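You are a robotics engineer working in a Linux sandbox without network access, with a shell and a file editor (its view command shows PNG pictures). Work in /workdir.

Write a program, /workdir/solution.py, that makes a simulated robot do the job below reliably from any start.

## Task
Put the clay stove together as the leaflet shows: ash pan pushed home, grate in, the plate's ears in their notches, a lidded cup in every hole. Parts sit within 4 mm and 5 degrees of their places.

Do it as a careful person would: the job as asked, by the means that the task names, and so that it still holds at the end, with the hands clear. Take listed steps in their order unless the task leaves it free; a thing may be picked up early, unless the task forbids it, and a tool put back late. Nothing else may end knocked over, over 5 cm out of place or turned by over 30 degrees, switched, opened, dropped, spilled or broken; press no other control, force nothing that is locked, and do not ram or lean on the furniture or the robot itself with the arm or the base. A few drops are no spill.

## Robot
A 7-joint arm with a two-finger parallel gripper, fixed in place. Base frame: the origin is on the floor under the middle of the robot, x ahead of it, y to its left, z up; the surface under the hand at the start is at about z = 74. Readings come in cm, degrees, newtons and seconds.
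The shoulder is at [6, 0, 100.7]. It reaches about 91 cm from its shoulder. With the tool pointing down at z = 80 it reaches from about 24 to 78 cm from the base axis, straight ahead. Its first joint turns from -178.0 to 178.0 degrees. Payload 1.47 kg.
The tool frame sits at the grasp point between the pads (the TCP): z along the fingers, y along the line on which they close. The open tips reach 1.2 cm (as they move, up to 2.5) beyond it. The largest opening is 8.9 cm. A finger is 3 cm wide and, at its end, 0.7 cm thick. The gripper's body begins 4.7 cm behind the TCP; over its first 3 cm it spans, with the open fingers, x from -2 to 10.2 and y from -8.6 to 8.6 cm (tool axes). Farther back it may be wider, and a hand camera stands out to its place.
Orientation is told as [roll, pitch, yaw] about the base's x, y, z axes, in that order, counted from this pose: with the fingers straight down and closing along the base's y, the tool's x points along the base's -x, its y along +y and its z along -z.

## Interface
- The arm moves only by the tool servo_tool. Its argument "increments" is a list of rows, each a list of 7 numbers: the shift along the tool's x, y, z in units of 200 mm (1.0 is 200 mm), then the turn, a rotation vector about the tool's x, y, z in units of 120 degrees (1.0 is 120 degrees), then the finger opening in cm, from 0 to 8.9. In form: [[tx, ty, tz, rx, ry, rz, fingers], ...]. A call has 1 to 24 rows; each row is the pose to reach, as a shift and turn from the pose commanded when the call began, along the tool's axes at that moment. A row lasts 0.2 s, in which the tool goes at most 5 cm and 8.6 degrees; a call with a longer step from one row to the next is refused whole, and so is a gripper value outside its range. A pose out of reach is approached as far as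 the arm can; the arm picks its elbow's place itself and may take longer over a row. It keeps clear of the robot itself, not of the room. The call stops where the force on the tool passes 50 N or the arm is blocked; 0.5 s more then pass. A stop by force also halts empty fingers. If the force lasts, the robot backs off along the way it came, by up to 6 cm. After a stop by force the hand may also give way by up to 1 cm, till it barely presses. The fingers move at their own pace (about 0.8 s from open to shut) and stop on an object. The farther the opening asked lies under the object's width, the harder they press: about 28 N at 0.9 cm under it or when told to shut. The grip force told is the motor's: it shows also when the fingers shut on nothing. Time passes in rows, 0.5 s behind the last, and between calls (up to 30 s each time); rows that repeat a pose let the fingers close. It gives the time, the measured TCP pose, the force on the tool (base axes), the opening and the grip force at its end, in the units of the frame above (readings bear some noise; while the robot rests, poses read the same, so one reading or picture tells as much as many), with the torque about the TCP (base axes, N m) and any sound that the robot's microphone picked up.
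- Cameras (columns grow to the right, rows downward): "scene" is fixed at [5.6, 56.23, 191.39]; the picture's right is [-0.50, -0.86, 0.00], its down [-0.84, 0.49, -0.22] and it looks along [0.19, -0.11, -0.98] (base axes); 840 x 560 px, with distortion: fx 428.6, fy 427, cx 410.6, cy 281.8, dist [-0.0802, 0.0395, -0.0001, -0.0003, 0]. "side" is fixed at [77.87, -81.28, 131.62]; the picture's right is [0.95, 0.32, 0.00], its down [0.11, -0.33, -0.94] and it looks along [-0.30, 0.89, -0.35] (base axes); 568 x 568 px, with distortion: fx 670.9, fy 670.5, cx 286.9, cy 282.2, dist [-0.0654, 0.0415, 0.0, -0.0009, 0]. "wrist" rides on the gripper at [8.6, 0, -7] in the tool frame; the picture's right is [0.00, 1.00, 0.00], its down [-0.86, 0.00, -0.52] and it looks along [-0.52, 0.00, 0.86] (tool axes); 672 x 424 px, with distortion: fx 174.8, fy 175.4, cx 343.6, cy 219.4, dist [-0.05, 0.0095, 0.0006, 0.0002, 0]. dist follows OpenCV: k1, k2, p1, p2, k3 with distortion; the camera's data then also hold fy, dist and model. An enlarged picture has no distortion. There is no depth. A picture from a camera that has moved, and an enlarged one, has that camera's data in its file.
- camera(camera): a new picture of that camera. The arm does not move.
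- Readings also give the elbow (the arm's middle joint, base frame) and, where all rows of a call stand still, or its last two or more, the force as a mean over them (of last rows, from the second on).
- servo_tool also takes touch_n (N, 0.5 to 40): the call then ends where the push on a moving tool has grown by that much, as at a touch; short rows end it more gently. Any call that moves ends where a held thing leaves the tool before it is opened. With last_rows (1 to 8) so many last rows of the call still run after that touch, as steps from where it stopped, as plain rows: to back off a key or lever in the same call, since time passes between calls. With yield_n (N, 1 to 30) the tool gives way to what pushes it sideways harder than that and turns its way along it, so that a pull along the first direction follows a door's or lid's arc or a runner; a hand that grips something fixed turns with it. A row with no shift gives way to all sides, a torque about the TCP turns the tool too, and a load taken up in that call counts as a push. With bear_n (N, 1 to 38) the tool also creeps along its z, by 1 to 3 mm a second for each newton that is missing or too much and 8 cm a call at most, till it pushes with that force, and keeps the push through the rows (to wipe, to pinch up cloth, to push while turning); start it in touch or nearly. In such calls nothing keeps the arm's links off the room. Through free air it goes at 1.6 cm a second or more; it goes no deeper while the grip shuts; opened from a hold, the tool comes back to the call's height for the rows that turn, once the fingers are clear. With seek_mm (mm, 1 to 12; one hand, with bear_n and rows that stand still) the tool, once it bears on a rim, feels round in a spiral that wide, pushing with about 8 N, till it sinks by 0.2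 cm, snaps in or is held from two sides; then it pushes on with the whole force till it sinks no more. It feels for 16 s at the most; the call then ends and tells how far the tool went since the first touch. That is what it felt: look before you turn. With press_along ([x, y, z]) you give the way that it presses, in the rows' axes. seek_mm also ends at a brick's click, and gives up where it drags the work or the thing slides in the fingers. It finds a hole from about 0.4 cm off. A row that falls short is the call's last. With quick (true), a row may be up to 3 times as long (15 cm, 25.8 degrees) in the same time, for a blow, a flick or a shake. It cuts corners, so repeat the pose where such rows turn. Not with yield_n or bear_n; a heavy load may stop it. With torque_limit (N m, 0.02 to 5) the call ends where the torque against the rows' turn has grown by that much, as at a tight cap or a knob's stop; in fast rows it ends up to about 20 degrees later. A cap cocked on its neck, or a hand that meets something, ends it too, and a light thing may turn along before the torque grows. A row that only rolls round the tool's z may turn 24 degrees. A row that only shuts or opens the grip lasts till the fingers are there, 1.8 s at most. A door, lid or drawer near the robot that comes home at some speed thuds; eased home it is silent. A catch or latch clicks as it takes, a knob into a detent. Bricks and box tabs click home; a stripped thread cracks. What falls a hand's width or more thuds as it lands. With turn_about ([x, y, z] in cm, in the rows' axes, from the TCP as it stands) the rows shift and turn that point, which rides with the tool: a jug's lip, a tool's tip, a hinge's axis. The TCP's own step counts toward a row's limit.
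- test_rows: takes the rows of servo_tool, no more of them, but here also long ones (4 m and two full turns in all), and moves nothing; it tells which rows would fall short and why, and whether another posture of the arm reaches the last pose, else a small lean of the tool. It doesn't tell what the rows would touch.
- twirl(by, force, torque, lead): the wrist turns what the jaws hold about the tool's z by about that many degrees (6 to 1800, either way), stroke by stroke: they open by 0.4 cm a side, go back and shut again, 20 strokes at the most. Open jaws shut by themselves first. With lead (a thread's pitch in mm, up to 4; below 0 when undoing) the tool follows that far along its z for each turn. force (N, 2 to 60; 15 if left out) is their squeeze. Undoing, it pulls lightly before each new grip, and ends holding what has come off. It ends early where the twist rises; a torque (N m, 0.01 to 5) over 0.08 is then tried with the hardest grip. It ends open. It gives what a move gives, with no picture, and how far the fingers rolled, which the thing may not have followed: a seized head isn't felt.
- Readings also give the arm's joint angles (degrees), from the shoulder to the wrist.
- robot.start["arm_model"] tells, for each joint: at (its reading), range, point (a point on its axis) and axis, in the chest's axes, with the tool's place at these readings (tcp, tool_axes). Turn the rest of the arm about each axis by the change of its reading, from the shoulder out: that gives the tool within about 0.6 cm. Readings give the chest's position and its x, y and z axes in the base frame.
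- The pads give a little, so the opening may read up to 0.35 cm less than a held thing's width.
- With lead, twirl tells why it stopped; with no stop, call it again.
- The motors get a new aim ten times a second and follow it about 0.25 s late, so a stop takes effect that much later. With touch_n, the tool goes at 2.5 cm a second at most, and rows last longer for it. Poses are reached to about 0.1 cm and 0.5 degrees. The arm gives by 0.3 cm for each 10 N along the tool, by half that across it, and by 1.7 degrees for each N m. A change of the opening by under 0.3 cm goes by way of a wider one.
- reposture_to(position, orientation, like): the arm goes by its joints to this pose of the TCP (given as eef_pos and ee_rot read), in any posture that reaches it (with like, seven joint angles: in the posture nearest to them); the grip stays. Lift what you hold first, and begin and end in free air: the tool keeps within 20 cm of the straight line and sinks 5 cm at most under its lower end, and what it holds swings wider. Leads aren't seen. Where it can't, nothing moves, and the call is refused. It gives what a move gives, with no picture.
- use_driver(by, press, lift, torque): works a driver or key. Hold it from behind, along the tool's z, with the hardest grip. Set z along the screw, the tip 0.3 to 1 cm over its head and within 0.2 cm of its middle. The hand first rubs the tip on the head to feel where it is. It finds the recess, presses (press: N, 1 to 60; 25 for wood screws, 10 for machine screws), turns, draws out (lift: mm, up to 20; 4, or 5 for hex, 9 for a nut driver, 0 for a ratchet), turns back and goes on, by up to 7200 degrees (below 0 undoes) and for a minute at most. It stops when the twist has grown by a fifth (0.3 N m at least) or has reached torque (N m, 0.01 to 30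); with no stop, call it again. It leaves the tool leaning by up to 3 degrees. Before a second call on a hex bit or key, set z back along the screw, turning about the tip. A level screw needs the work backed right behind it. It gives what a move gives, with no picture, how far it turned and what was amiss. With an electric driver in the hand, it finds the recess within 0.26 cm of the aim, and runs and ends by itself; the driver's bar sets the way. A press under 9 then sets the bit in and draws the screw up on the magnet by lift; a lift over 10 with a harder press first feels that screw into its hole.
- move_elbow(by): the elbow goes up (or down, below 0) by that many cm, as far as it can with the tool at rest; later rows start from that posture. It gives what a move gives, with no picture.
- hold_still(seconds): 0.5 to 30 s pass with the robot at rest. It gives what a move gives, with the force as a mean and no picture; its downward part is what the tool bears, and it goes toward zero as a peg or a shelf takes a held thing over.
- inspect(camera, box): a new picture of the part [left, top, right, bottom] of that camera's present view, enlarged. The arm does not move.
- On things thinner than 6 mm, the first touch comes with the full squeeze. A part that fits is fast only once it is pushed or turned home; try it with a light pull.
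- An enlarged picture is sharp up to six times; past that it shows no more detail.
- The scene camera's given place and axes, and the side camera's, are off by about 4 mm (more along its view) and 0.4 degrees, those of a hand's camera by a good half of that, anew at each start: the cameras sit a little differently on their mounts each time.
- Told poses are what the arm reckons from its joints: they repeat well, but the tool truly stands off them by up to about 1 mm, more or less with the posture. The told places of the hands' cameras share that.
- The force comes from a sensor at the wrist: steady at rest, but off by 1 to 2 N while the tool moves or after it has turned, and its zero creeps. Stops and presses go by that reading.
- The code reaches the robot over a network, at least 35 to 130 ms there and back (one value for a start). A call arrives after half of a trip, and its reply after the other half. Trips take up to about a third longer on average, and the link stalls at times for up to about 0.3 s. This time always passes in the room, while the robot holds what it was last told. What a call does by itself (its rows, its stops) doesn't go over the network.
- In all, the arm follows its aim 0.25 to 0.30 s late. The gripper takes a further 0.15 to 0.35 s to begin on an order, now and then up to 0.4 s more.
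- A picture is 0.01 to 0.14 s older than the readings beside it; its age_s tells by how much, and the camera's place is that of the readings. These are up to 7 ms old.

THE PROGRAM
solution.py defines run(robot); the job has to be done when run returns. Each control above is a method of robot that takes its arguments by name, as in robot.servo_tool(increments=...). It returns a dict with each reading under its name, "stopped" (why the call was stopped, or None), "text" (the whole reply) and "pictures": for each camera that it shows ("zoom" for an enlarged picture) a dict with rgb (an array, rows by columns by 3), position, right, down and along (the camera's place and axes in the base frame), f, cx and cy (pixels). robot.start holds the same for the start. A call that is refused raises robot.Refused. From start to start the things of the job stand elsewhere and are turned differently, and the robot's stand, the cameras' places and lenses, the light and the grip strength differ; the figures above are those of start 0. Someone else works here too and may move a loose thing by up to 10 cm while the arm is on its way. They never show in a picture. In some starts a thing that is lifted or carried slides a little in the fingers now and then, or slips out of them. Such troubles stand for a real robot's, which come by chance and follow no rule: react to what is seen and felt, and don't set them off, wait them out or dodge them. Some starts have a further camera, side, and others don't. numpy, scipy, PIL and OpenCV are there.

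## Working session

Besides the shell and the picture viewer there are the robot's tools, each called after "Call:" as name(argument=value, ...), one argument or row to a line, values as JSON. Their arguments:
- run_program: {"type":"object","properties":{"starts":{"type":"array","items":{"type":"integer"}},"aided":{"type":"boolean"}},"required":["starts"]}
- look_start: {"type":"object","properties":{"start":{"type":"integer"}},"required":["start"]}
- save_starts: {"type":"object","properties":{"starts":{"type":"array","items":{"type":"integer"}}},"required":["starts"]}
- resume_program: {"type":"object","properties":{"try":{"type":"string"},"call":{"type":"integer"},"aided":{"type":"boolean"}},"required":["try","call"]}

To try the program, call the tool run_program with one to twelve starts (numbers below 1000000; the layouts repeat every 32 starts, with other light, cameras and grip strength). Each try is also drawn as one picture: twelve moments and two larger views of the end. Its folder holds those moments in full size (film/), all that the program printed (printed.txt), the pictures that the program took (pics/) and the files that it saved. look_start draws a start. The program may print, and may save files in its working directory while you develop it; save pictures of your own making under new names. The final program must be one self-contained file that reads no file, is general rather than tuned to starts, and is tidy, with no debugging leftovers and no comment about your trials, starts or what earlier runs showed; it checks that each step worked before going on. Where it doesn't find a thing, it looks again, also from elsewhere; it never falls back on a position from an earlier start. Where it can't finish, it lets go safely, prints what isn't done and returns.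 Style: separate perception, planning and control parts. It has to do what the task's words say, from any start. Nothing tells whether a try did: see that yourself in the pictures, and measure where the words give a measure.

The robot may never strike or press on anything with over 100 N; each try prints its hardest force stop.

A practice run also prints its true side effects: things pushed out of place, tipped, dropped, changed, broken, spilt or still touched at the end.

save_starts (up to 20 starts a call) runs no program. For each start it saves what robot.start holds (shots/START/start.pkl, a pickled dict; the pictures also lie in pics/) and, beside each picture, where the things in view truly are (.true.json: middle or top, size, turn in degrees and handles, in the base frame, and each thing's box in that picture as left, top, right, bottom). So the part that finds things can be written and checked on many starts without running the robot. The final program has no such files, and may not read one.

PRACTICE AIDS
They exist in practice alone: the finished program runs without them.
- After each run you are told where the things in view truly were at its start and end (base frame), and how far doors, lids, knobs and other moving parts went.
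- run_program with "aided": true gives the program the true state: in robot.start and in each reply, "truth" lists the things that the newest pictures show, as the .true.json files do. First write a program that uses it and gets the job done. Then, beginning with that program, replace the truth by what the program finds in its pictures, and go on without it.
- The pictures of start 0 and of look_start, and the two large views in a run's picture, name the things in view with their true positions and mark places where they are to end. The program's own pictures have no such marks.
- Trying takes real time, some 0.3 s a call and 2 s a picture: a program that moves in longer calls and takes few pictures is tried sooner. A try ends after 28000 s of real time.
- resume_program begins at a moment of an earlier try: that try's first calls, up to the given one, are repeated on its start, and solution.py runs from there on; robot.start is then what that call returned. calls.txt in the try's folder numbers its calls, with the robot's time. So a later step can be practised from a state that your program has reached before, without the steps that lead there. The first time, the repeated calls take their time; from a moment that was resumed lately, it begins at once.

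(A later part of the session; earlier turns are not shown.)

```bash
cd /workdir; cat src/d_control.py; cat dev/wrap.py dev/drop.py dev/build.sh dev/lg.sh; ls runs | tail -20
```

```text
# ======================================================================================
# Control
# ======================================================================================


def rotation_vector(pose):
    return Rotation.from_matrix(pose[:3, :3]).as_rotvec(degrees=True)


def paced(path, stride):
    """Rows along a path that gather speed, go at most `stride` and 7 degrees each, and ease off."""
    path = np.array(path)
    marks = np.cumsum([0] + [max(np.linalg.norm(step[:3, 3]) / stride,
                                 np.linalg.norm(rotation_vector(step)) / 7.0, 1e-4)
                             for step in inverse(path[:-1]) @ path[1:]])
    ramp = np.arange(1, np.ceil(marks[-1]) + 3)
    progress = np.cumsum(np.minimum(3, np.minimum(ramp, ramp[::-1])))
    stops = progress / progress[-1] * marks[-1]
    rows = np.tile(np.eye(4), (len(stops), 1, 1))
    rows[:, :3, :3] = Slerp(marks, Rotation.from_matrix(path[:, :3, :3]))(stops).as_matrix()
    rows[:, :3, 3] = np.stack([np.interp(stops, marks, axis) for axis in path[:, :3, 3].T], 1)
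    return rows


def offset(pose, other):
    """The shift and the turn that lead from one pose to another, in the first one's axes."""
    step = inverse(pose) @ other
    return step[:3, 3], rotation_vector(step)


def difference(pose, other):
    """How unlike two poses are; 5 degrees count as a centimetre."""
    shift, turn = offset(pose, other)
    return np.hypot(np.linalg.norm(shift), np.linalg.norm(turn) / 5)


class Arm:
    """Moves the tool and keeps the newest readings."""

    ROWS_PER_CALL = 22

    def __init__(self, robot):
        self.robot = robot
        self._take(robot.start)
        self.fingers = min(self.opening, WIDEST)
        self.settled = True

    def _take(self, reply):
        roll, pitch, yaw = reply["ee_rot"]
        self.pose = hand_pose(reply["eef_pos"], yaw - 180, pitch, roll)
        self.opening = reply["grip_width"]
        self.joints = reply["joint angles"]
        self.elbow = np.array(reply["elbow"])
        return reply.get("stopped")

    def _call(self, control, **arguments):
        self.settled = False
        return self._take(control(**arguments))

    def _send(self, poses, **options):
        """Runs rows to these poses; gives why they were stopped, or None."""
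        for first in range(0, len(poses), self.ROWS_PER_CALL):
            batch = poses[first:first + self.ROWS_PER_CALL]
            rows = [np.r_[shift / 20, turn / 120, self.fingers].tolist()
                    for shift, turn in (offset(self.pose, pose) for pose in batch)]
            stopped = self._call(self.robot.servo_tool, increments=rows, **options)
            if stopped or difference(batch[-1], self.pose) > 1.0:
                return stopped or "out of reach"
        return None

    def move(self, *path, stride=3.0):
        """Goes through free air along these poses."""
        stopped = self._send(paced([self.pose, *path], stride))
        if stopped:
            raise Setback("the arm did not arrive: " + stopped.partition(";")[0])

    def feel(self, goal, force=5.0, stride=0.5):
        """Goes slowly toward a pose till it meets this force; tells whether it was stopped."""
        return self._send(paced([self.pose, goal], stride), touch_n=force) is not None

    def grip(self, opening):
        """Sets the fingers and waits for them."""
        self.fingers = float(np.clip(opening, 0, WIDEST))
        self._send([self.pose])

    def settle(self):
        """Waits till the hand has stopped swaying."""
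        if not self.settled:
            self._call(self.robot.hold_still, seconds=0.5)
            self.settled = True

    def is_wound_up(self):
        """Whether the first and third joints have drifted against each other."""
        return max(abs(self.joints[2]), abs(self.joints[0] - bearing(self.pose[:3, 3] - SHOULDER))) > 55

    def unwind(self):
        """Takes the posture with the elbow straight up; this needs free air all round."""
        like = [bearing(self.pose[:3, 3] - SHOULDER), 0, 0, self.joints[3], 0, *self.joints[5:]]
        heading, lean, roll = hand_angles(self.pose)
        self._call(self.robot.reposture_to, position=self.pose[:3, 3].tolist(),
                   orientation=[roll, lean, wrapped(heading + 180)], like=like)


class Handler:
    """Takes parts and puts them down, and looks and feels whether that worked."""

    def __init__(self, arm, eyes, world, planner):
        self.arm, self.eyes, self.world, self.planner = arm, eyes, world, planner
        self.load = None    # the part in the fingers
        self.grip = None    # how it is held
        self.hold = None    # its pose in the tool's frame

    # ---- Moving and looking ----

    def _follow_route(self, goal):
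        opening = self.grip.width if self.load else self.arm.fingers
        self.arm.move(*self.planner.route(self.arm.pose, goal, self.arm.joints[-1], opening, self.load, self.hold))

    def travel(self, goal):
        if self.load is None and self.arm.is_wound_up():
            self._follow_route(polar_pose(bearing(self.arm.pose[:3, 3] - SHOULDER), 44, TABLE_Z + 36))
            self.arm.unwind()
        self._follow_route(goal)
        self.check_load()

    def look_at(self, point, radius, height, twist=0.0, lean=0):
        """Goes to a lookout and gives a close view of what lies within a radius of a point."""
        self.arm.fingers = WIDEST
        self.travel(self.planner.lookout(point, height, twist, lean))
        return self.eyes.close_up(point + ring(radius, 0))

    def close_up(self, kind, pose):
        return self.eyes.close_up(moved(pose, kind.corners * [1.15, 1.15, 1] + np.sign(kind.corners) * [1, 1, 0]))

    def is_holding(self):
        return self.load is not None and self.arm.opening > self.arm.fingers + 0.6

    def check_load(self):
        if self.load and not self.is_holding():
            raise Setback(f"the {self.load.kind.name} slipped out")

    def look_at_load(self):
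        """Sees how the load lies in the fingers."""
        self.check_load()
        kind = self.load.kind
        view = self.close_up(kind, self.arm.pose @ self.hold)
        hold, share = measure_held(view, kind, self.arm.pose, self.hold)
        if share > 0.4:
            self.hold = hold

    # ---- Taking ----

    def pick(self, part, plan):
        """Takes a standing part with the tool pose that `plan(part)` gives for its present place."""
        kind = part.kind
        heading, lean, _ = hand_angles(self._hover(part, plan))
        for height in (3.6, 3.3):
            view = self.world.table_only(self.close_up(kind, part.pose))
            pose, share = measure([view], kind.edges, part.pose, STANDING, 0.7)
            if share < (0.6 if kind in SMALL_KINDS else 0.45):
                self._doubt(part)
            heading += wrapped(yaw_of(pose) - yaw_of(part.pose), kind.period or 1)
            part.pose, tool = pose, grip_pose(pose, kind.grip, heading, lean)
            self.arm.move(raised(tool, height), stride=2.0)
        self._grasp(part, kind.grip, tool)

    def _doubt(self, part):
        """A part does not look as it should: it has been moved just now, or it does not stand upright."""
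        expected = part.pose
        self.world.notice(self.eyes.wrist(), expected[:2, 3], 20)
        part.astray = apart(part.pose, expected) < 1.5
        raise Setback(f"the {part.kind.name} does not stand as expected")

    def move_aside(self, part):
        """Brings a standing part to a place where it is out of the way and easy to reach."""
        self.pick(part, self.planner.grip_for)
        self.set_down()

    def _hover(self, part, plan):
        """Brings the hand over a part, following it if it has been moved; gives the pose to grip it."""
        self.arm.fingers = part.kind.grip.opening
        for _ in range(4):
            tool, expected = plan(part), part.pose
            if tool is None:
                part.astray = self.planner.grip_for(part) is None
                raise Setback(f"the {part.kind.name} is hard to reach")
            self.travel(raised(tool, viewing_height(part.kind)))
            self.world.notice(self.eyes.wrist(), expected[:2, 3], 20)
            if part not in self.world.parts:
                break
            turn = wrapped(yaw_of(part.pose) - yaw_of(expected), part.kind.period or 1)
            if apart(part.pose, expected) < 2.0 and abs(turn) < 10:
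                return frame(part.pose[:3, 3], (0, 0, turn)) @ frame(-expected[:3, 3]) @ tool
        raise Setback(f"the {part.kind.name} is no longer where it was")

    def _grasp(self, part, grip, tool, slack=0.5):
        """Brings the fingers round a part and closes them; its width may be off by `slack`."""
        if self.arm.feel(tool, 6) and difference(self.arm.pose, tool) > 0.45:
            raise Setback(f"the fingers met something on the way to the {part.kind.name}")
        self.arm.grip(grip.width - slack - 0.8)
        if abs(self.arm.opening - grip.width) > slack:
            raise Setback(f"the fingers did not close on the {part.kind.name}")
        self.load, self.grip = part, replace(grip, width=round(self.arm.opening, 1))
        self.hold = squared(inverse(self.arm.pose) @ part.pose, grip)
        self._draw_clear()

    def _draw_clear(self):
        """Draws the load out from under the stove's rim and the plate's ears, if it lies there."""
        outward = unit((self.arm.pose[:3, 3] - self.world.stove[:3, 3]) * [1, 1, 0])
        way = self.planner.way_out(self.arm.pose, moved(self.hold, self.load.kind.corners), outward, self.load)
        if way.any() and self.arm.feel(frame(way + [0, 0, 0.2]) @ self.arm.pose, 12):
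            raise Setback(f"the {self.load.kind.name} is caught under the stove")

    # ---- Putting ----

    def _drift(self, bearer, goal):
        """Looks past the load at the part that is to bear it; gives the move that this part has made."""
        if bearer is None:
            return np.eye(4)
        view = self.eyes.close_up(moved(goal, ring(self.load.kind.radius + 2.5, 0.8)))
        view.hide_part(self.load.kind, self.arm.pose @ self.hold)
        for part in self.world.of(self.load.kind, seated=True):
            view.hide_part(part.kind, part.pose)
        pose, share = measure([view], bearer.kind.seated_edges, bearer.pose, SEATED, 0.4)
        return pose @ inverse(bearer.pose) if share > 0.5 else np.eye(4)

    def insert(self, goal, approach, bearer=None):
        """Carries the load to `approach` above a goal, lowers it till it rests there, and lets go.

        A load that comes down off centre is lifted and lowered anew. Gives the goal as it was last seen.
        """
        planned = self.planner.turned_for(self.load, self.hold, goal, self.arm.pose)
        self.travel(raised(planned @ inverse(self.hold), approach))
        for attempt, nudge in enumerate([*np.zeros((3, 3)), *ring(0.25, 0, 4)]):
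            self.look_at_load()
            goal = self._drift(bearer, planned) @ planned
            release = frame(nudge) @ goal @ inverse(self.hold)
            self.arm.move(raised(release, approach))
            touched = (self.arm.feel(raised(release, 1.3), 4)
                       or self.arm.feel(raised(release, -0.8), 8, stride=0.18))
            self.check_load()
            if not touched:
                raise Setback(f"nothing bears the {self.load.kind.name}")
            is_down = self.arm.pose[2, 3] - release[2, 3] < 0.35
            if is_down and (apart(self.arm.pose, release) < 0.11 or attempt >= 2):
                self.load.astray = True
                self.let_go()
                return goal
            self.arm.move(raised(release, approach), stride=1.0)
        raise Setback(f"the {self.load.kind.name} did not go down")

    def set_down(self, release=None):
        """Puts the load on the table: with this tool pose, or else on a free place."""
        part = self.load
        part.pose = self.arm.pose @ self.hold
        if release is None:
            release = self.planner.set_down_pose(part, self.hold)
        self.travel(raised(release, CARRY_HEIGHT))
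        if not self.arm.feel(raised(release, 0.8), 4):
            self.arm.feel(raised(release, -1.0), 3, stride=0.2)
        self.check_load()
        self.let_go()
        part.pose = upright(*moved(part.pose, (0, 0, 1))[:2], TABLE_Z, yaw_of(part.pose))
        part.astray = False

    def let_go(self):
        """Opens the fingers and rises to where the part is in full view."""
        part, self.load = self.load, None
        part.pose = self.arm.pose @ self.hold
        self.arm.grip(self.grip.opening if tilt_of(part.pose) < 20 else WIDEST)
        self._rise(viewing_height(part.kind))

    def _rise(self, height):
        """Lifts the empty hand, after drawing it back if it lies under something."""
        tool = self.arm.pose
        tool = frame(self.planner.way_out(tool, hand_points(self.arm.fingers), -tool[:3, 2])) @ tool
        self.arm.move(tool, within_reach(raised(tool, height)), stride=2.0)

    def free_hand(self):
        """Sets down what the fingers still hold, or else opens them and lifts the hand."""
        if self.is_holding():
            self._draw_clear()
            self.set_down()
            return
        if self.load:
            self.world.parts.remove(self.load)
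            self.load = None
        self.arm.grip(max(self.arm.fingers, self.arm.opening + 1.3))
        self._rise(np.clip(TABLE_Z + 20 - self.arm.pose[2, 3], 0, 7))

    # ---- Parts that have fallen ----

    def examine(self, part):
        """Looks at a stray part from three sides to see how it lies; tells whether it is there."""
        kind, on_stove = part.kind, self.world.is_on_stove(part.pose)
        centre = moved(part.pose, kind.middle)
        views = [self.world.strays_only(self.look_at(centre, kind.radius + 5, 15, twist, -22), kind, on_stove)
                 for twist in (-110, 0, 110)]
        lowest = TABLE_Z + on_stove * (GRATE_Z if kind is GRATE else PLATE_Z)
        pose, share = fit_silhouette(views, kind, centre, (lowest, lowest + (5.5 if on_stove else 2.5)))
        part.pose = right_way_round(views, pose) if kind is CUP else pose
        if kind is not CUP and tilt_of(pose) < 35:
            pose, agreement = measure(views, kind.edges, pose, UNSETTLED, 0.8)
            if agreement > 0.45:
                part.pose, share = pose, 1.0
        return share > 0.75 and self.world.inside_table(moved(part.pose, kind.middle)) > -1

    def rescue(self, part):
        """Stands a stray part upright on the table, where it is easy to take."""
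        if not self.examine(part):
            self.world.parts.remove(part)
            return
        stands = tilt_of(part.pose) < 2 and abs(part.pose[2, 3] - TABLE_Z) < 0.2
        if stands and part.tries < 2 and self.planner.grip_for(part) is not None:
            part.pose, part.astray = upright(*part.pose[:2, 3], TABLE_Z, yaw_of(part.pose)), False
            return
        for grip in stray_grips(part):
            tool = self.planner.righting_grip(part, grip)
            if tool is not None:
                self.arm.fingers = grip.opening
                self.travel(backed(tool, STANDOFF))
                self._grasp(part, grip, tool, slack=0.5 if grip is part.kind.grip else 4.5)
                self.set_down()
                return
        neighbour = self.planner.crowding(part)
        if neighbour is None:
            raise Setback(f"the {part.kind.name} lies where the hand cannot take it")
        self.move_aside(neighbour)
        self.rescue(part)


# ---- DEV ----
import pickle as _pk, time as _tm, traceback as _tb
np.set_printoptions(precision=2, suppress=True, linewidth=200)
_N={'clay stove':STOVE,'ash pan':PAN,'fire grate':GRATE,'mould plate':PLATE,'clay cake cup':CUP,'clay cup lid':LID}
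class _D: f=None; truth=None; n=0; t=0; job=None; rec=[]; pics=0; prev=None; depth=0
def _log(*a):
    print('[%d %.0f]'%(_D.n,_D.t),' '*_D.depth,*a,file=_D.f,flush=True)
def _fmt(o): return '%s %s yaw %s tilt %s z %s'%(o['name'][-5:],o['centre'],o.get('yaw'),o.get('tilt'),o.get('foot_top_z'))
class _R:
    def __init__(s,r): s._r=r; s.start=r.start; s.Refused=r.Refused
    def __getattr__(s,k):
        fn=getattr(s._r,k)
        def call(**kw):
            _D.n+=1
            try: r=fn(**kw)
            except s._r.Refused as e:
                _log('REFUSED',k,e); raise
            _D.t=r.get('time_s',_D.t)
            for p in r.get('pictures',{}).values(): _D.pics+=1; p['id']=_D.n
            if k not in('camera','inspect','hold_still'):
                extra={q:r[q] for q in r if q not in ('stopped','text','time_s','eef_pos','ee_rot','force','mean force','torque','grip_width','finger_force','joint angles','elbow',"joints allow a turn about the tool's z of",'chest position','chest axes','truth','pictures')}
                _log('.',k[:5],len(kw.get('increments',[])),kw.get('touch_n',''),r['eef_pos'],r['ee_rot'],'F',r['force'],'w',r['grip_width'],'q',[round(q) for q in r['joint angles']],('STOP '+r['stopped'][:150]) if r['stopped'] else '',extra or '', r['text'][:120].replace('\n',' ') if 'short' in r['text'] else '')
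            if r.get('truth'):
                T=r['truth']; held=_D.job and _D.job.load
                if _D.prev is not None:
                    for o in T:
                        same=[p for p in _D.prev if p['name']==o['name']]
                        near=held and _N.get(o['name']) is held.kind and np.linalg.norm(np.array(o['centre'])-(r.get('eef_pos') or _D.job.arm.pose[:3,3]))<6
                        if near and 'eef_pos' in r and k=='servo_tool': _log('     held',np.subtract(o['centre'],r['eef_pos']),'yaw',o['yaw'],'tilt',o['tilt'],o['foot_top_z'])
                        if not near and not any(np.linalg.norm(np.subtract(p['centre'],o['centre']))<0.15 and abs(p.get('tilt',0)-o.get('tilt',0))<2 for p in same): _log('   CHANGED',_fmt(o))
                _D.prev=T+[p for p in (_D.prev or []) if p not in T][:60]; _D.truth=T
            return r
        return call
def _vs(kind,pose):
    c=[o for o in _D.truth or [] if _N.get(o['name']) is kind]
    if not c: return ''
    h=max(q[4] for q in kind.columns); mid=moved(pose,(0,0,h/2))
    o=min(c,key=lambda o:np.linalg.norm(mid-o['centre']))
    return 'err %s dyaw %.1f true tilt %s'%(mid-o['centre'],wrapped(yaw_of(pose)-o['yaw'],kind.period or 360) if kind.period or kind is STOVE else 0,o.get('tilt'))
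def _kind(edges):
    for k in _N.values():
        if edges is k.edges or edges is k.seated_edges: return k
    for k in _N.values():
        if (np.abs(k.edges['point']-edges['point'][0]).sum(1)<1e-6).any(): return k
_view_init=View.__init__
def _vi(s,picture,fix): _view_init(s,picture,fix); s.id=picture.get('id'); s.picture=picture; s.tool=_D.job.arm.pose
View.__init__=_vi
def _pack(v): return dict(pic={k:(cv2.imencode('.jpg',np.asarray(x),[1,96])[1] if k=='rgb' else x) for k,x in v.picture.items()},fix=inverse(told_place(v.picture))@v.pose,tool=v.tool,clear=np.packbits(v.clear))
_views={}
_measure=measure
def measure(views,edges,guess,*a,**k):
    p,s=_measure(views,edges,guess,*a,**k); kind=_kind(edges)
    _log('measure pic',*[v.id for v in views],kind and kind.name,p[:3,3],'yaw %.1f tilt %.1f share %.2f'%(yaw_of(p),tilt_of(p),s),'moved',p[:3,3]-guess[:3,3],_vs(kind,p) if kind else '')
    for view in views: _views[view.id]=_pack(view); _D.rec.append(dict(id=view.id,kind=kind and kind.name,edges=edges,guess=guess,pose=p,share=s,truth=_D.truth,args=a))
    return p,s
_fs=fit_silhouette
def fit_silhouette(views,kind,centre,heights):
    t=_tm.process_time(); p,s=_fs(views,kind,centre,heights)
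    _log('SILHOUETTE pic',*[v.id for v in views],kind.name,p[:3,3],'tilt %.0f share %.2f cpu %.0f'%(tilt_of(p),s,_tm.process_time()-t),_vs(kind,p))
    for v in views: _views[v.id]=_pack(v)
    _D.sil.append(dict(ids=[v.id for v in views],kind=kind.name,centre=centre,heights=heights,pose=p,share=s,truth=_D.truth))
    return p,s
_D.sil=[]
_calibrate=calibrate
def calibrate(views,stove):
    f,p,s=_calibrate(views,stove); _log('calibrate',f[:3,3],rotation_vector(f),p[:3,3],'yaw %.2f share %.2f'%(yaw_of(p),s),_vs(STOVE,p))
    for v in views: _views[v.id]=dict(_pack(v),fix=inverse(told_place(v.picture))@v.pose@f); _D.rec.append(dict(id=v.id,kind='stove',edges=STOVE.edges,guess=stove,pose=p,share=s,truth=_D.truth))
    return f,p,s
def _trace(cls,name):
    fn=getattr(cls,name)
    def w(s,*a,**k):
        (_log if cls is not World else lambda *a:0)('>',name,*[x.kind.name+str(x.pose[:3,3]) if isinstance(x,Part) else x.name for x in a if isinstance(x,(Part,Kind))]); _D.depth+=1
        try: return fn(s,*a,**k)
        except Setback as e:
            if not getattr(e,'seen',0): e.seen=1; _log('SETBACK',e)
            raise
        finally:
            _D.depth-=1
            if cls is World:
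                _views[a[0].id]=_pack(a[0]); _log('world pic',a[0].id,' '.join('%s(%.1f,%.1f)'%(p.kind.name[-5:],*p.pose[:2,3]) for p in s.parts if not p.seated), *(['leaflet',s.leaflet[:2,3],round(yaw_of(s.leaflet))] if name=='survey' and s.leaflet is not None else []))
    setattr(cls,name,w)
for _c in [c for c in list(globals().values()) if isinstance(c,type) and c.__name__ in ('Job','Handler')]:
    for _n,_f in list(vars(_c).items()):
        if callable(_f) and not isinstance(_f,staticmethod) and _n[0]!='_' and _n not in('suspects','look_at','__init__','run','steps','wide_views','check_load','pan_at','part_view','stove_view','travel','is_holding','close_up','_follow_route','open_place','attempt','grasp','locate','look_at_load','let_go','loose','hover'): _trace(_c,_n)
_trace(World,'survey'); _trace(World,'notice')
_send0=Arm._send
def _send(s,poses,**k):
    r=_send0(s,poses,**k)
    if not r:
        a,b=offset(poses[-1],s.pose)
        if abs(a).max()>0.12 or abs(b).max()>0.6: _log('   miss',a,b)
    return r
Arm._send=_send
_job_init=Job.__init__
def _ji(s,r): _job_init(s,r); _D.job=getattr(s,'hand',s)
Job.__init__=_ji
_run=run
def run(robot):
    _D.f=open('log.txt','w'); _D.truth=_D.prev=robot.start.get('truth'); t0=_tm.time(); c0=_tm.process_time()
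    try: _run(_R(robot))
    except Exception: _log(_tb.format_exc()); print(_tb.format_exc()[-700:])
    _log('END real %.0f cpu %.0f pics %d'%(_tm.time()-t0,_tm.process_time()-c0,_D.pics))
    if _D.truth:
        o=[o for o in _D.truth if o['name']=='clay stove']
        if o:
            S=inverse(upright(*o[0]['centre'][:2],74,o[0]['yaw']))
            for q in _D.truth: _log('FINAL',q['name'],moved(S,q['centre']),round(wrapped(q.get('yaw',0)-o[0]['yaw'])),q.get('tilt'))
    _pk.dump(dict(rec=_D.rec,views=_views,sil=_D.sil),open('rec.pkl','wb'))

# dev only: lets parts fall on the way, to exercise the recovery
_rng=np.random.default_rng(int(_tm.time()*1000)%100000)
_DROP={'ash pan':0.3,'grate':0.4,'mould plate':0.3,'cup':0.35,'lid':0.35}
_fr=Handler._follow_route
def _follow(s,goal):
    if s.load and not s.load.astray and _rng.random()<_DROP[s.load.kind.name]:
        rows=paced([s.arm.pose,*s.planner.route(s.arm.pose,goal,s.arm.joints[-1],s.grip.width,s.load,s.hold)],3.0)
        k=_rng.integers(max(4,len(rows)-12),len(rows)+1)
        s.arm._send(rows[:k]); _log('DROPPING',s.load.kind.name,'from',(s.arm.pose@s.hold)[:3,3],'stove dist %.1f'%apart(s.arm.pose,s.world.stove))
        f=s.arm.fingers; s.arm.grip(s.grip.width+0.9); s.arm.move(raised(s.arm.pose,3)); s.arm.grip(f); return
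    _fr(s,goal)
Handler._follow_route=_follow
#!/bin/bash
cd /workdir
cat src/[a-z]_*.py > solution.py
if [ "$1" != "final" ]; then cat dev/wrap.py >> solution.py; for f in "$@"; do cat $f >> solution.py; done; fi
python3 -c "import solution" && wc -l solution.py
#!/bin/bash
# lg.sh run from to
awk -v a=$2 -v b=$3 '{n=substr($1,2)+0; if(n>=a&&n<=b)print}' /workdir/runs/$1*/log.txt | grep -v 'FINAL\| miss ' | sed 's/  */ /g; s/STOP stopped in/STOP/; s/the force on the tool changed by as much as was asked.*/touch/; s/, /,/g' | cut -c1-${4:-170}
024_start101
024_start104
024_start107
024_start108
024_start109
024_start116
024_start118
024_start120
024_start123
024_start124
024_start127
024_start96
025_start129
025_start130
025_start131
025_start132
025_start134
025_start135
025_start136
025_start137
```

```bash
cd /workdir; for s in 131 132 137; do echo == $s; grep -n "SETBACK\|DROPPING\|SILHOUETTE\|> rescue\|> search" runs/025_start$s/log.txt | tail -22 | cut -c1-190; done
```

```text
== 131
969:[766 1237]     > rescue lid[37.9  42.18 74.  ]
974:[775 1254]       SILHOUETTE pic 769 772 775 lid [38.26 42.78 77.12] tilt 139 share 0.36 cpu 4 err [ 0.05 -0.07  0.25] dyaw 0.0 true tilt 128
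975:[775 1254]     > search lid
997:[791 1298]       SETBACK the lid is hard to reach
1009:[798 1308]     > rescue lid[37.71 42.27 74.  ]
1014:[807 1326]       SILHOUETTE pic 801 804 807 lid [38.2  42.73 77.22] tilt 138 share 0.35 cpu 4 err [ 0.08 -0.17  0.36] dyaw 0.0 true tilt 128
1015:[807 1326]     > search lid
1033:[823 1370]      > rescue lid[39.57 43.06 74.7 ]
1038:[832 1387]        SILHOUETTE pic 826 829 832 lid [38.19 43.01 76.94] tilt 135 share 0.38 cpu 5 err [-0.02  0.08  0.14] dyaw 0.0 true tilt 128
1059:[850 1418]       SETBACK the lid is hard to reach
1070:[857 1429]     > rescue lid[37.51 43.2  74.  ]
1075:[866 1446]       SILHOUETTE pic 860 863 866 lid [38.12 43.02 76.87] tilt 134 share 0.37 cpu 4 err [-0.01  0.05  0.09] dyaw 0.0 true tilt 128
1076:[866 1446]     > search lid
1095:[882 1490]      > rescue lid[39.68 43.07 74.7 ]
1100:[891 1507]        SILHOUETTE pic 885 888 891 lid [38.34 42.8  77.2 ] tilt 135 share 0.37 cpu 4 err [ 0.14 -0.14  0.4 ] dyaw 0.0 true tilt 128
1116:[903 1529]       SETBACK the lid is hard to reach
1127:[910 1538]     > rescue lid[38.38 42.72 74.  ]
1132:[919 1556]       SILHOUETTE pic 913 916 919 lid [38.15 43.   76.83] tilt 132 share 0.38 cpu 4 err [-0.01 -0.01  0.1 ] dyaw 0.0 true tilt 128
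1133:[919 1556]     > search lid
1151:[935 1600]      > rescue lid[39.57 43.03 74.7 ]
1156:[944 1617]        SILHOUETTE pic 938 941 944 lid [38.12 42.98 76.85] tilt 132 share 0.38 cpu 4 err [ 0.   -0.04  0.11] dyaw 0.0 true tilt 128
1177:[962 1648]       SETBACK the lid is hard to reach
== 132
795:[661 1135]     > search lid
803:[669 1159]      > rescue lid[36.74 33.5  74.7 ]
810:[679 1180]        SILHOUETTE pic 673 676 679 lid [36.27 33.97 76.94] tilt 134 share 0.57 cpu 4 err [ 0.06 -0.01  0.17] dyaw 0.0 true tilt 128
816:[681 1188]       SETBACK the lid is hard to reach
828:[688 1199]     > rescue lid[36.87 34.33 74.  ]
833:[697 1216]       SILHOUETTE pic 691 694 697 lid [36.49 33.62 77.32] tilt 129 share 0.54 cpu 4 err [ 0.31 -0.47  0.64] dyaw 0.0 true tilt 128
834:[697 1216]     > search lid
840:[703 1236]      > rescue lid[36.68 33.54 74.7 ]
846:[713 1257]        SILHOUETTE pic 707 710 713 lid [36.28 33.74 77.11] tilt 133 share 0.55 cpu 5 err [ 0.09 -0.24  0.35] dyaw 0.0 true tilt 128
878:[738 1303]       SETBACK the lid is hard to reach
889:[745 1313]     > rescue lid[35.88 33.74 74.  ]
894:[754 1330]       SILHOUETTE pic 748 751 754 lid [36.41 33.66 77.3 ] tilt 131 share 0.54 cpu 4 err [ 0.23 -0.37  0.58] dyaw 0.0 true tilt 128
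895:[754 1330]     > search lid
901:[760 1350]      > rescue lid[36.7  33.51 74.7 ]
910:[772 1376]        SILHOUETTE pic 766 769 772 lid [36.44 33.61 77.29] tilt 132 share 0.55 cpu 5 err [ 0.26 -0.35  0.54] dyaw 0.0 true tilt 128
934:[791 1413]       SETBACK the lid is hard to reach
945:[798 1423]     > rescue lid[36.76 33.61 74.  ]
950:[807 1441]       SILHOUETTE pic 801 804 807 lid [37.86 34.05 76.86] tilt 115 share 0.60 cpu 4 err [-0.88  0.09  0.55] dyaw 0.0 true tilt 128
951:[807 1441]     > search lid
958:[813 1460]      > rescue lid[36.67 33.55 74.7 ]
967:[825 1486]        SILHOUETTE pic 819 822 825 lid [36.36 33.75 77.03] tilt 124 share 0.57 cpu 4 err [ 0.27 -0.36  0.47] dyaw 0.0 true tilt 128
979:[832 1507]       SETBACK the lid is hard to reach
== 137
599:[563 1102]        SILHOUETTE pic 557 560 563 cup [38.06 54.19 86.38] tilt 86 share 0.00 cpu 3 err [-0.53 -0.75  1.36] dyaw 0.0 true tilt 0
606:[566 1116]       SETBACK the cup is hard to reach
618:[574 1132]     > rescue cup[51.77 42.62 74.  ]
623:[583 1149]       SILHOUETTE pic 577 580 583 cup [47.35 45.77 79.68] tilt 110 share 0.00 cpu 3 err [ 2.23  0.04 -5.83] dyaw 0.0 true tilt 0
624:[583 1149]     > search cup
626:[586 1157]      > rescue cup[35.82 43.87 85.06]
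631:[595 1174]        SILHOUETTE pic 589 592 595 cup [33.5  40.9  86.16] tilt 77 share 0.38 cpu 4 err [-12.04  -3.53   1.32] dyaw 0.0 true tilt 0
632:[595 1174]      > rescue cup[34.36 49.75 85.06]
638:[605 1198]        SILHOUETTE pic 599 602 605 cup [38.03 54.14 86.34] tilt 84 share 0.00 cpu 3 err [-0.52 -0.81  1.36] dyaw 0.0 true tilt 0
639:[605 1198]      > rescue cup[41.71 42.22 85.06]
645:[615 1222]        SILHOUETTE pic 609 612 615 cup [45.45 43.73 88.99] tilt 120 share 0.44 cpu 3 err [-1.34 -2.51  3.29] dyaw 0.0 true tilt 0
653:[618 1234]       SETBACK the cup is hard to reach
666:[626 1251]     > rescue cup[51.74 42.62 74.  ]
671:[635 1268]       SILHOUETTE pic 629 632 635 cup [47.42 45.79 79.47] tilt 110 share 0.00 cpu 3 err [ 2.31  0.11 -6.04] dyaw 0.0 true tilt 0
672:[635 1268]     > search cup
674:[638 1276]      > rescue cup[35.73 43.88 85.06]
679:[647 1292]        SILHOUETTE pic 641 644 647 cup [33.51 40.94 86.17] tilt 78 share 0.38 cpu 4 err [-12.06  -3.47   1.32] dyaw 0.0 true tilt 0
680:[647 1292]      > rescue cup[34.34 49.7  85.06]
686:[657 1316]        SILHOUETTE pic 651 654 657 cup [38.07 54.07 86.37] tilt 86 share 0.00 cpu 3 err [-0.52 -0.87  1.36] dyaw 0.0 true tilt 0
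687:[657 1316]      > rescue cup[41.7  42.25 85.06]
693:[667 1340]        SILHOUETTE pic 661 664 667 cup [45.67 43.68 88.54] tilt 111 share 0.44 cpu 4 err [-1.29 -2.54  3.01] dyaw 0.0 true tilt 0
701:[670 1353]       SETBACK the cup is hard to reach
```

```bash
cd /workdir; cat dev/lib.py; cat dev/t_sil.py; grep FINAL runs/025_start131/log.txt | cut -c1-100; grep FINAL runs/025_start132/log.txt | grep lid | cut -c1-100
```

```text
import sys,pickle,json,glob,time,os
sys.path.insert(0,'/workdir/dev'); from montage import montage
exec(''.join(open(f).read() for f in sorted(glob.glob('/workdir/src/[a-z]_*.py'))))
np.set_printoptions(precision=2,suppress=True,linewidth=170)
N={'clay stove':STOVE,'ash pan':PAN,'fire grate':GRATE,'mould plate':PLATE,'clay cake cup':CUP,'clay cup lid':LID}
K={k.name:k for k in N.values()}
def load(run):
    d=sorted(glob.glob(f'/workdir/runs/{run}*'))[0]; return pickle.load(open(d+'/rec.pkl','rb'))
def view(R,i,fix=None):
    e=R['views'][i]; pic=dict(e['pic']); pic['rgb']=cv2.imdecode(pic['rgb'],1)
    v=View(pic,told_place(pic)@e['fix']); v.tool=e['tool']; v.rgb=pic['rgb']; v.id=i
    v.clear=np.unpackbits(e['clear'])[:v.clear.size].reshape(v.clear.shape).copy(); return v
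def draw(v,edges,pose,im=None):
    if im is None:
        im=np.array(v.rgb[...,::-1]); im=(255*(im/255.)**0.75).astype(np.uint8); im[v.clear==0]=im[v.clear==0]//4*3+np.array([50,0,0],np.uint8)
        cv2.putText(im,str(v.id),(5,25),0,0.8,(255,255,0),2)
    if edges is None: return im
    P=inverse(v.pose)@pose
    pts,nm,_=find_edges(v,edges,P,0.12)
    q=moved(P,edges['point']); facing=-(np.cross(edges['tangent']@P[:3,:3].T,P[:3,2])*unit(q)).sum(1)
    for p in v.project(moved(pose,edges['point'][(edges['side']==0)|(edges['side']*facing>0.03)])): cv2.circle(im,tuple(int(round(x)) for x in p),1,(0,0,255),-1)
    ok=np.abs((moved(P,pts)*nm).sum(1))<0.07
    for p in v.project(moved(pose,pts[ok])): cv2.circle(im,tuple(int(round(x)) for x in p),1,(0,255,0),-1)
    return im
if __name__=='__main__':
    R=load(sys.argv[1]); ims=[]
    for i in map(int,sys.argv[2:]):
        v=view(R,i); im=draw(v,None,None)
        rs=[r for r in R['rec'] if r['id']==i]
        for r in {r['kind']:r for r in rs}.values(): im=draw(v,r['edges'],r['pose'],im)
        ims.append(im)
    montage(ims,'/workdir/view/m.jpg',2 if len(ims)<5 else 3,672 if len(ims)<5 else 520)
exec(open('dev/lib.py').read().split("if __name__")[0])
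R=load('014_start24'); r=[r for r in R['rec'] if r['id']==128][0]; print(r['share'])
w=World(SHOULDER[:2]); T=r['truth']; w.stove=upright(*T[0]['centre'][:2],74,T[0]['yaw']); w.leaflet,w.table=pickle.load(open('dev/leaf.pkl','rb'))[24]
for o in T[1:]:
    k=N[o['name']]; w.parts.append(Part(k,upright(*o['centre'][:2],o['foot_top_z'][0],o['yaw']),seated=o['foot_top_z'][0]>74.3,astray=o['tilt']>5))
p=[p for p in w.parts if p.astray][0]
vs=[w.strays_only(view(R,i),CUP,False) for i in (128,127)]
print(patches(vs[1],CUP,moved(w.stove,(0,0,1.5)),85))
t=time.time(); pose,s=fit_silhouette(vs,CUP,moved(p.pose,CUP.middle)+[.5,.5,0],(74,76.5)); print(moved(pose,CUP.middle),tilt_of(pose),s,time.time()-t)
pose=right_way_round(vs,pose); print(moved(pose,CUP.middle),tilt_of(pose))
p.pose=frame((36.5,-37,76.4),(180,0,0)); P=Planner(w); g=stray_grip(p); t=time.time(); tool=P.righting_grip(p,g); print(g,tool[:3,3],hand_angles(tool),twist_of(tool),P._cost(tool,p),time.time()-t)
h=squared(inverse(tool)@p.pose,g); print(righting_lean(CUP,h)); rel=P.set_down_pose(p,h); print(rel[:3,3],hand_angles(rel),twist_of(rel),tilt_of(rel@h),moved(rel,hand_points(5.4))[:,2].min(),time.time()-t)
print(P.lookout(moved(p.pose,CUP.middle),15,110,-22)[:3,3])
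[965 1655]  FINAL clay stove [ 0.  -0.   5.3] 0 0
[965 1655]  FINAL ash pan [-0.14 -5.53  2.2 ] 0 0
[965 1655]  FINAL fire grate [-0.07  0.07  6.7 ] -123 0
[965 1655]  FINAL mould plate [-0.07  0.07 11.9 ] -1 0
[965 1655]  FINAL clay cake cup [-0.21 -6.81 11.1 ] 52 0
[965 1655]  FINAL clay cup lid [-0.07  6.79 13.4 ] -38 0
[965 1655]  FINAL clay cake cup [ 5.84  3.35 11.1 ] -80 0
[965 1655]  FINAL clay cup lid [-6.14  3.64 13.4 ] -76 0
[965 1655]  FINAL clay cake cup [-6.13 -3.22 11.1 ] -150 0
[965 1655]  FINAL clay cup lid [-6.13 -3.22 13.4 ] -120 0
[965 1655]  FINAL clay cake cup [-0.01  6.87 11.1 ] 50 0
[965 1655]  FINAL clay cup lid [47.08 -7.94  1.7 ] -127 0
[965 1655]  FINAL clay cake cup [-6.06  3.58 11.1 ] -32 0
[965 1655]  FINAL clay cup lid [ 5.98  3.36 13.4 ] 29 0
[965 1655]  FINAL clay cake cup [ 5.71 -3.52 11.1 ] 131 0
[965 1655]  FINAL clay cup lid [11.27 -4.22  1.6 ] 40 128
[835 1515]  FINAL clay cup lid [ 6.01  3.61 13.4 ] 13 0
[835 1515]  FINAL clay cup lid [51.83 -9.69  1.7 ] -21 0
[835 1515]  FINAL clay cup lid [ 0.07  7.   13.4 ] -154 0
[835 1515]  FINAL clay cup lid [-5.8   3.54 13.4 ] 42 0
[835 1515]  FINAL clay cup lid [-5.8  -3.25 13.4 ] -32 0
[835 1515]  FINAL clay cup lid [12.8  -5.02  1.6 ] 58 128
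```

```bash
cd /workdir; python3 dev/lib.py 025_start131 769 772 775 && cp view/m.jpg view/m1.jpg; python3 dev/lib.py 025_start132 673 676 679; grep -n "DROPPING" runs/025_start13[127]/log.txt | cut -c1-150
```

```text
runs/025_start131/log.txt:34:[34 69]     DROPPING grate from [ 7.05 53.61 79.44] stove dist 26.5
runs/025_start131/log.txt:61:[55 98]     DROPPING lid from [32.92 31.87 79.41] stove dist 21.2
runs/025_start131/log.txt:204:[166 288]      DROPPING cup from [42.58 53.34 86.89] stove dist 9.1
runs/025_start131/log.txt:380:[307 500]      DROPPING cup from [49.04 26.48 79.43] stove dist 30.7
runs/025_start131/log.txt:482:[386 619]      DROPPING lid from [37.41 46.98 88.32] stove dist 7.2
runs/025_start131/log.txt:556:[448 720]      DROPPING lid from [31.08 48.51 90.13] stove dist 5.0
runs/025_start131/log.txt:621:[499 806]      DROPPING lid from [44.86 50.39 88.42] stove dist 11.7
runs/025_start131/log.txt:757:[604 956]      DROPPING lid from [35.05 45.64 88.72] stove dist 7.5
runs/025_start131/log.txt:808:[645 1025]      DROPPING lid from [35.27 45.51 89.27] stove dist 7.6
runs/025_start131/log.txt:858:[686 1096]      DROPPING lid from [42.42 29.15 79.44] stove dist 25.4
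runs/025_start131/log.txt:886:[707 1124]      DROPPING lid from [37.67 41.71 88.26] stove dist 11.9
runs/025_start132/log.txt:88:[77 154]     DROPPING grate from [27.33 47.35 86.46] stove dist 4.7
runs/025_start132/log.txt:137:[119 227]     DROPPING grate from [10.25 56.53 81.77] stove dist 24.0
runs/025_start132/log.txt:266:[222 380]      DROPPING cup from [51.49 37.82 82.18] stove dist 21.3
runs/025_start132/log.txt:320:[264 439]      DROPPING cup from [44.17 34.72 86.84] stove dist 16.7
runs/025_start132/log.txt:351:[286 471]      DROPPING cup from [31.74 44.97 90.14] stove dist 1.0
runs/025_start132/log.txt:619:[505 808]      DROPPING lid from [39.36 34.02 87.26] stove dist 14.1
runs/025_start137/log.txt:50:[45 81]     DROPPING lid from [22.82 51.07 85.44] stove dist 17.2
runs/025_start137/log.txt:166:[136 225]      DROPPING cup from [45.01 51.53 87.07] stove dist 6.8
runs/025_start137/log.txt:296:[240 384]      DROPPING cup from [48.76 40.09 87.97] stove dist 11.7
```

View /workdir/view/m1.jpg

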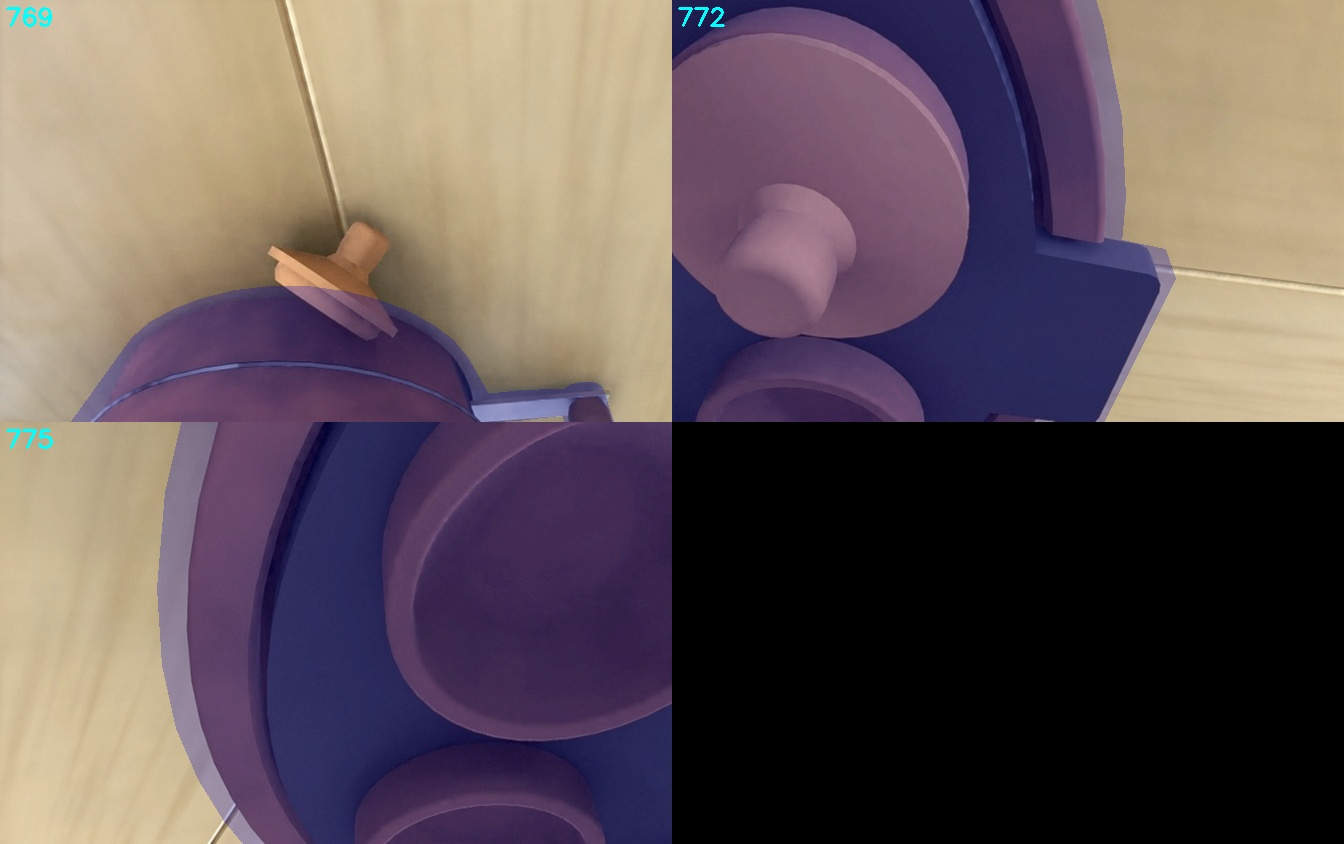

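```bash
cd /workdir; grep -n "SETBACK\|DROPPING" runs/025_start136/log.txt | cut -c1-150; grep -n "SETBACK\|DROPPING" runs/025_start130/log.txt | cut -c1-150
```

```text
45:[42 76]     SETBACK the ash pan does not stand as expected
106:[90 165]     SETBACK the arm did not arrive: stopped in row 11: the held thing left the tool
157:[128 222]     DROPPING mould plate from [ 68.13 -28.18  86.6 ] stove dist 16.9
162:[131 226]     SETBACK the mould plate slipped out
177:[143 239]     SETBACK the mould plate does not stand as expected
293:[240 400]      DROPPING cup from [ 37.11 -58.07  79.56] stove dist 28.9
299:[243 404]      SETBACK the cup slipped out
376:[303 493]      DROPPING cup from [ 42.27 -40.3   87.29] stove dist 11.8
381:[306 497]      SETBACK the cup slipped out
408:[317 516]      SETBACK the cup is no longer where it was
421:[324 526]       SETBACK the cup is hard to reach
494:[382 631]      DROPPING cup from [ 30.93 -41.75  80.43] stove dist 22.4
502:[385 635]      SETBACK the cup slipped out
507:[387 637]    SETBACK the arm did not arrive: out of reach
512:[389 639]    SETBACK the arm did not arrive: out of reach
517:[391 642]    SETBACK the arm did not arrive: out of reach
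522:[393 644]    SETBACK the arm did not arrive: out of reach
527:[395 646]    SETBACK the arm did not arrive: out of reach
535:[400 650]   SETBACK the arm did not arrive: out of reach
542:[405 655]   SETBACK the arm did not arrive: out of reach
549:[410 659]   SETBACK the arm did not arrive: out of reach
614:[460 744]      DROPPING lid from [ 37.99 -48.22  84.24] stove dist 20.4
619:[463 747]      SETBACK the lid slipped out
642:[481 769]      DROPPING lid from [ 38.1 -48.2  82.8] stove dist 20.2
646:[484 773]      SETBACK the lid slipped out
694:[523 825]      DROPPING lid from [ 44.77 -41.02  88.19] stove dist 10.5
700:[526 829]      SETBACK the lid slipped out
89:[77 150]     DROPPING grate from [35.27 40.35 80.93] stove dist 25.1
95:[80 155]     SETBACK the grate slipped out
118:[98 180]     DROPPING grate from [39.28 36.56 86.64] stove dist 19.7
124:[101 184]     SETBACK the grate slipped out
230:[186 315]      DROPPING cup from [53.28 -1.7  81.9 ] stove dist 22.0
236:[189 319]      SETBACK the cup slipped out
286:[229 381]      DROPPING cup from [53.53 14.09 88.43] stove dist 6.9
291:[232 385]      SETBACK the cup slipped out
337:[270 455]      DROPPING cup from [53.45 14.08 87.47] stove dist 6.9
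342:[273 459]      SETBACK the cup slipped out
412:[332 561]      DROPPING cup from [50.97 20.44 90.27] stove dist 1.0
417:[335 565]      SETBACK the cup slipped out
590:[460 771]      SETBACK the cup did not go down
646:[503 857]      DROPPING cup from [45.35 30.27 86.83] stove dist 11.2
651:[506 862]      SETBACK the cup slipped out
690:[548 950]       SETBACK the cup is hard to reach
769:[610 1074]      DROPPING cup from [47.19 21.18 90.01] stove dist 3.0
774:[613 1078]      SETBACK the cup slipped out
822:[651 1148]      DROPPING cup from [47.18 13.53 88.1 ] stove dist 7.1
827:[654 1152]      SETBACK the cup slipped out
950:[754 1326]      DROPPING lid from [48.28  8.6  88.35] stove dist 11.5
955:[757 1331]      SETBACK the lid slipped out
999:[795 1404]      DROPPING lid from [45.62 11.56 88.32] stove dist 9.5
1003:[798 1408]      SETBACK the lid slipped out
1028:[816 1430]      DROPPING lid from [49.61 40.69 84.37] stove dist 20.7
1033:[819 1434]      SETBACK the lid slipped out
1084:[859 1488]      SETBACK the lid does not stand as expected
1205:[959 1659]      DROPPING lid from [46.95 13.13 89.4 ] stove dist 7.6
1210:[962 1663]      SETBACK the lid slipped out
1257:[1001 1738]      DROPPING lid from [46.64 14.16 89.21] stove dist 6.7
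1262:[1004 1742]      SETBACK the lid slipped out
1309:[1044 1815]      DROPPING lid from [46.91 14.23 89.27] stove dist 6.6
1313:[1047 1819]      SETBACK the lid slipped out
1384:[1106 1917]      DROPPING lid from [48.38 -1.1  83.02] stove dist 21.2
1389:[1109 1922]      SETBACK the lid slipped out
1412:[1127 1945]      DROPPING lid from [48.43  0.34 85.46] stove dist 19.7
1417:[1130 1949]      SETBACK the lid slipped out
1440:[1148 1974]      DROPPING lid from [47.49  8.38 90.11] stove dist 11.9
1445:[1151 1978]      SETBACK the lid slipped out
1458:[1158 1986]       SETBACK the lid is hard to reach
1479:[1177 2020]      SETBACK the lid is no longer where it was
1492:[1184 2029]       SETBACK the lid is hard to reach
```

```bash
cd /workdir; dev/lg.sh 025_start137 240 300 190 | grep -v " \. serv" | head -40
```

```text
[240 384] held [ 0.08 -0.09 -2.27] yaw 38.0 tilt 0 [88.0,90.4]
[240 384] DROPPING cup from [48.76 40.09 87.97] stove dist 11.7
[241 386] held [ 0.15 -0.08 -5.38] yaw 37.0 tilt 0 [84.9,87.3]
[243 388] SETBACK the cup slipped out
[243 388] > recover
[243 388] > free_hand
[247 392] world pic 247 cup(53.5,2.9) lid(22.7,51.1) lid(29.8,34.9) cup(48.7,12.7) lid(62.7,8.6) cup(43.1,35.0) lid(42.3,22.9) lid(66.7,30.2) lid(47.5,30.6) lid(72.1,17.3)
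[250 395] measure pic 250 stove [39.55 47.46 74.01] yaw -45.6 tilt 0.0 share 0.68 moved [-0.05 0. -0.01] err [-0.15 0.06 0.01] dyaw -0.6 true tilt 0
[250 395] > fit_cups
[250 395] > seat_all cup
[250 395] > seat cup mould plate[39.55 47.4 83.76]
[250 395] > move_aside cup[43.09 35.03 74. ]
[250 395] > pick cup[43.09 35.03 74. ]
[250 395] SETBACK the cup is hard to reach
[250 395] > recover
[250 395] > free_hand
[254 401] world pic 254 cup(53.5,2.9) lid(22.7,51.1) lid(29.8,34.9) cup(48.7,12.7) lid(62.7,8.6) cup(43.1,35.0) lid(66.7,30.2) lid(47.5,30.6) lid(72.1,17.3) lid(42.1,23.0)
[257 404] measure pic 257 stove [39.55 47.45 74. ] yaw -45.7 tilt 0.0 share 0.63 moved [-0.06 -0.01 -0.01] err [-0.15 0.05 0. ] dyaw -0.7 true tilt 0
[257 404] > fit_cups
[257 404] > seat_all cup
[257 404] > seat cup mould plate[39.55 47.4 83.76]
[257 404] > rescue cup[43.09 35.03 74. ]
[257 404] > examine cup[43.09 35.03 74. ]
[266 420] SILHOUETTE pic 260 263 266 cup [42.7 36.41 76.89] tilt 33 share 0.00 cpu 1 err [-6.36 -2.95 -8.2 ] dyaw 0.0 true tilt 0
[266 420] measure pic 260 263 266 cup [42.7 36.41 76.89] yaw 2.3 tilt 33.1 share 0.00 moved [-0. 0. 0.] err [-6.36 -2.95 -8.2 ] dyaw 0.0 true tilt 0
[266 420] measure pic 260 263 266 cup [42.7 36.41 76.89] yaw 2.3 tilt 33.1 share 0.00 moved [-0. 0. -0.] err [-6.36 -2.95 -8.2 ] dyaw 0.0 true tilt 0
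[266 420] > search cup
[269 426] > rescue cup[34.35 49.72 85.06]
[269 426] > examine cup[34.35 49.72 85.06]
[278 443] SILHOUETTE pic 272 275 278 cup [38.03 54.12 86.37] tilt 85 share 0.00 cpu 2 err [-0.52 -0.84 1.37] dyaw 0.0 true tilt 0
[278 443] > rescue cup[41.7 42.25 85.06]
[278 443] > examine cup[41.7 42.25 85.06]
[288 465] SILHOUETTE pic 282 285 288 cup [45.67 43.65 92.29] tilt 100 share 0.42 cpu 4 err [-1.31 -0.85 6.99] dyaw 0.0 true tilt 0
[288 465] > rescue cup[35.86 44.6 85.06]
[288 465] > examine cup[35.86 44.6 85.06]
[298 489] SILHOUETTE pic 292 295 298 cup [33.42 41.1 86.2 ] tilt 79 share 0.45 cpu 3 err [ -3.93 -11.82 1.33] dyaw 0.0 true tilt 0
```

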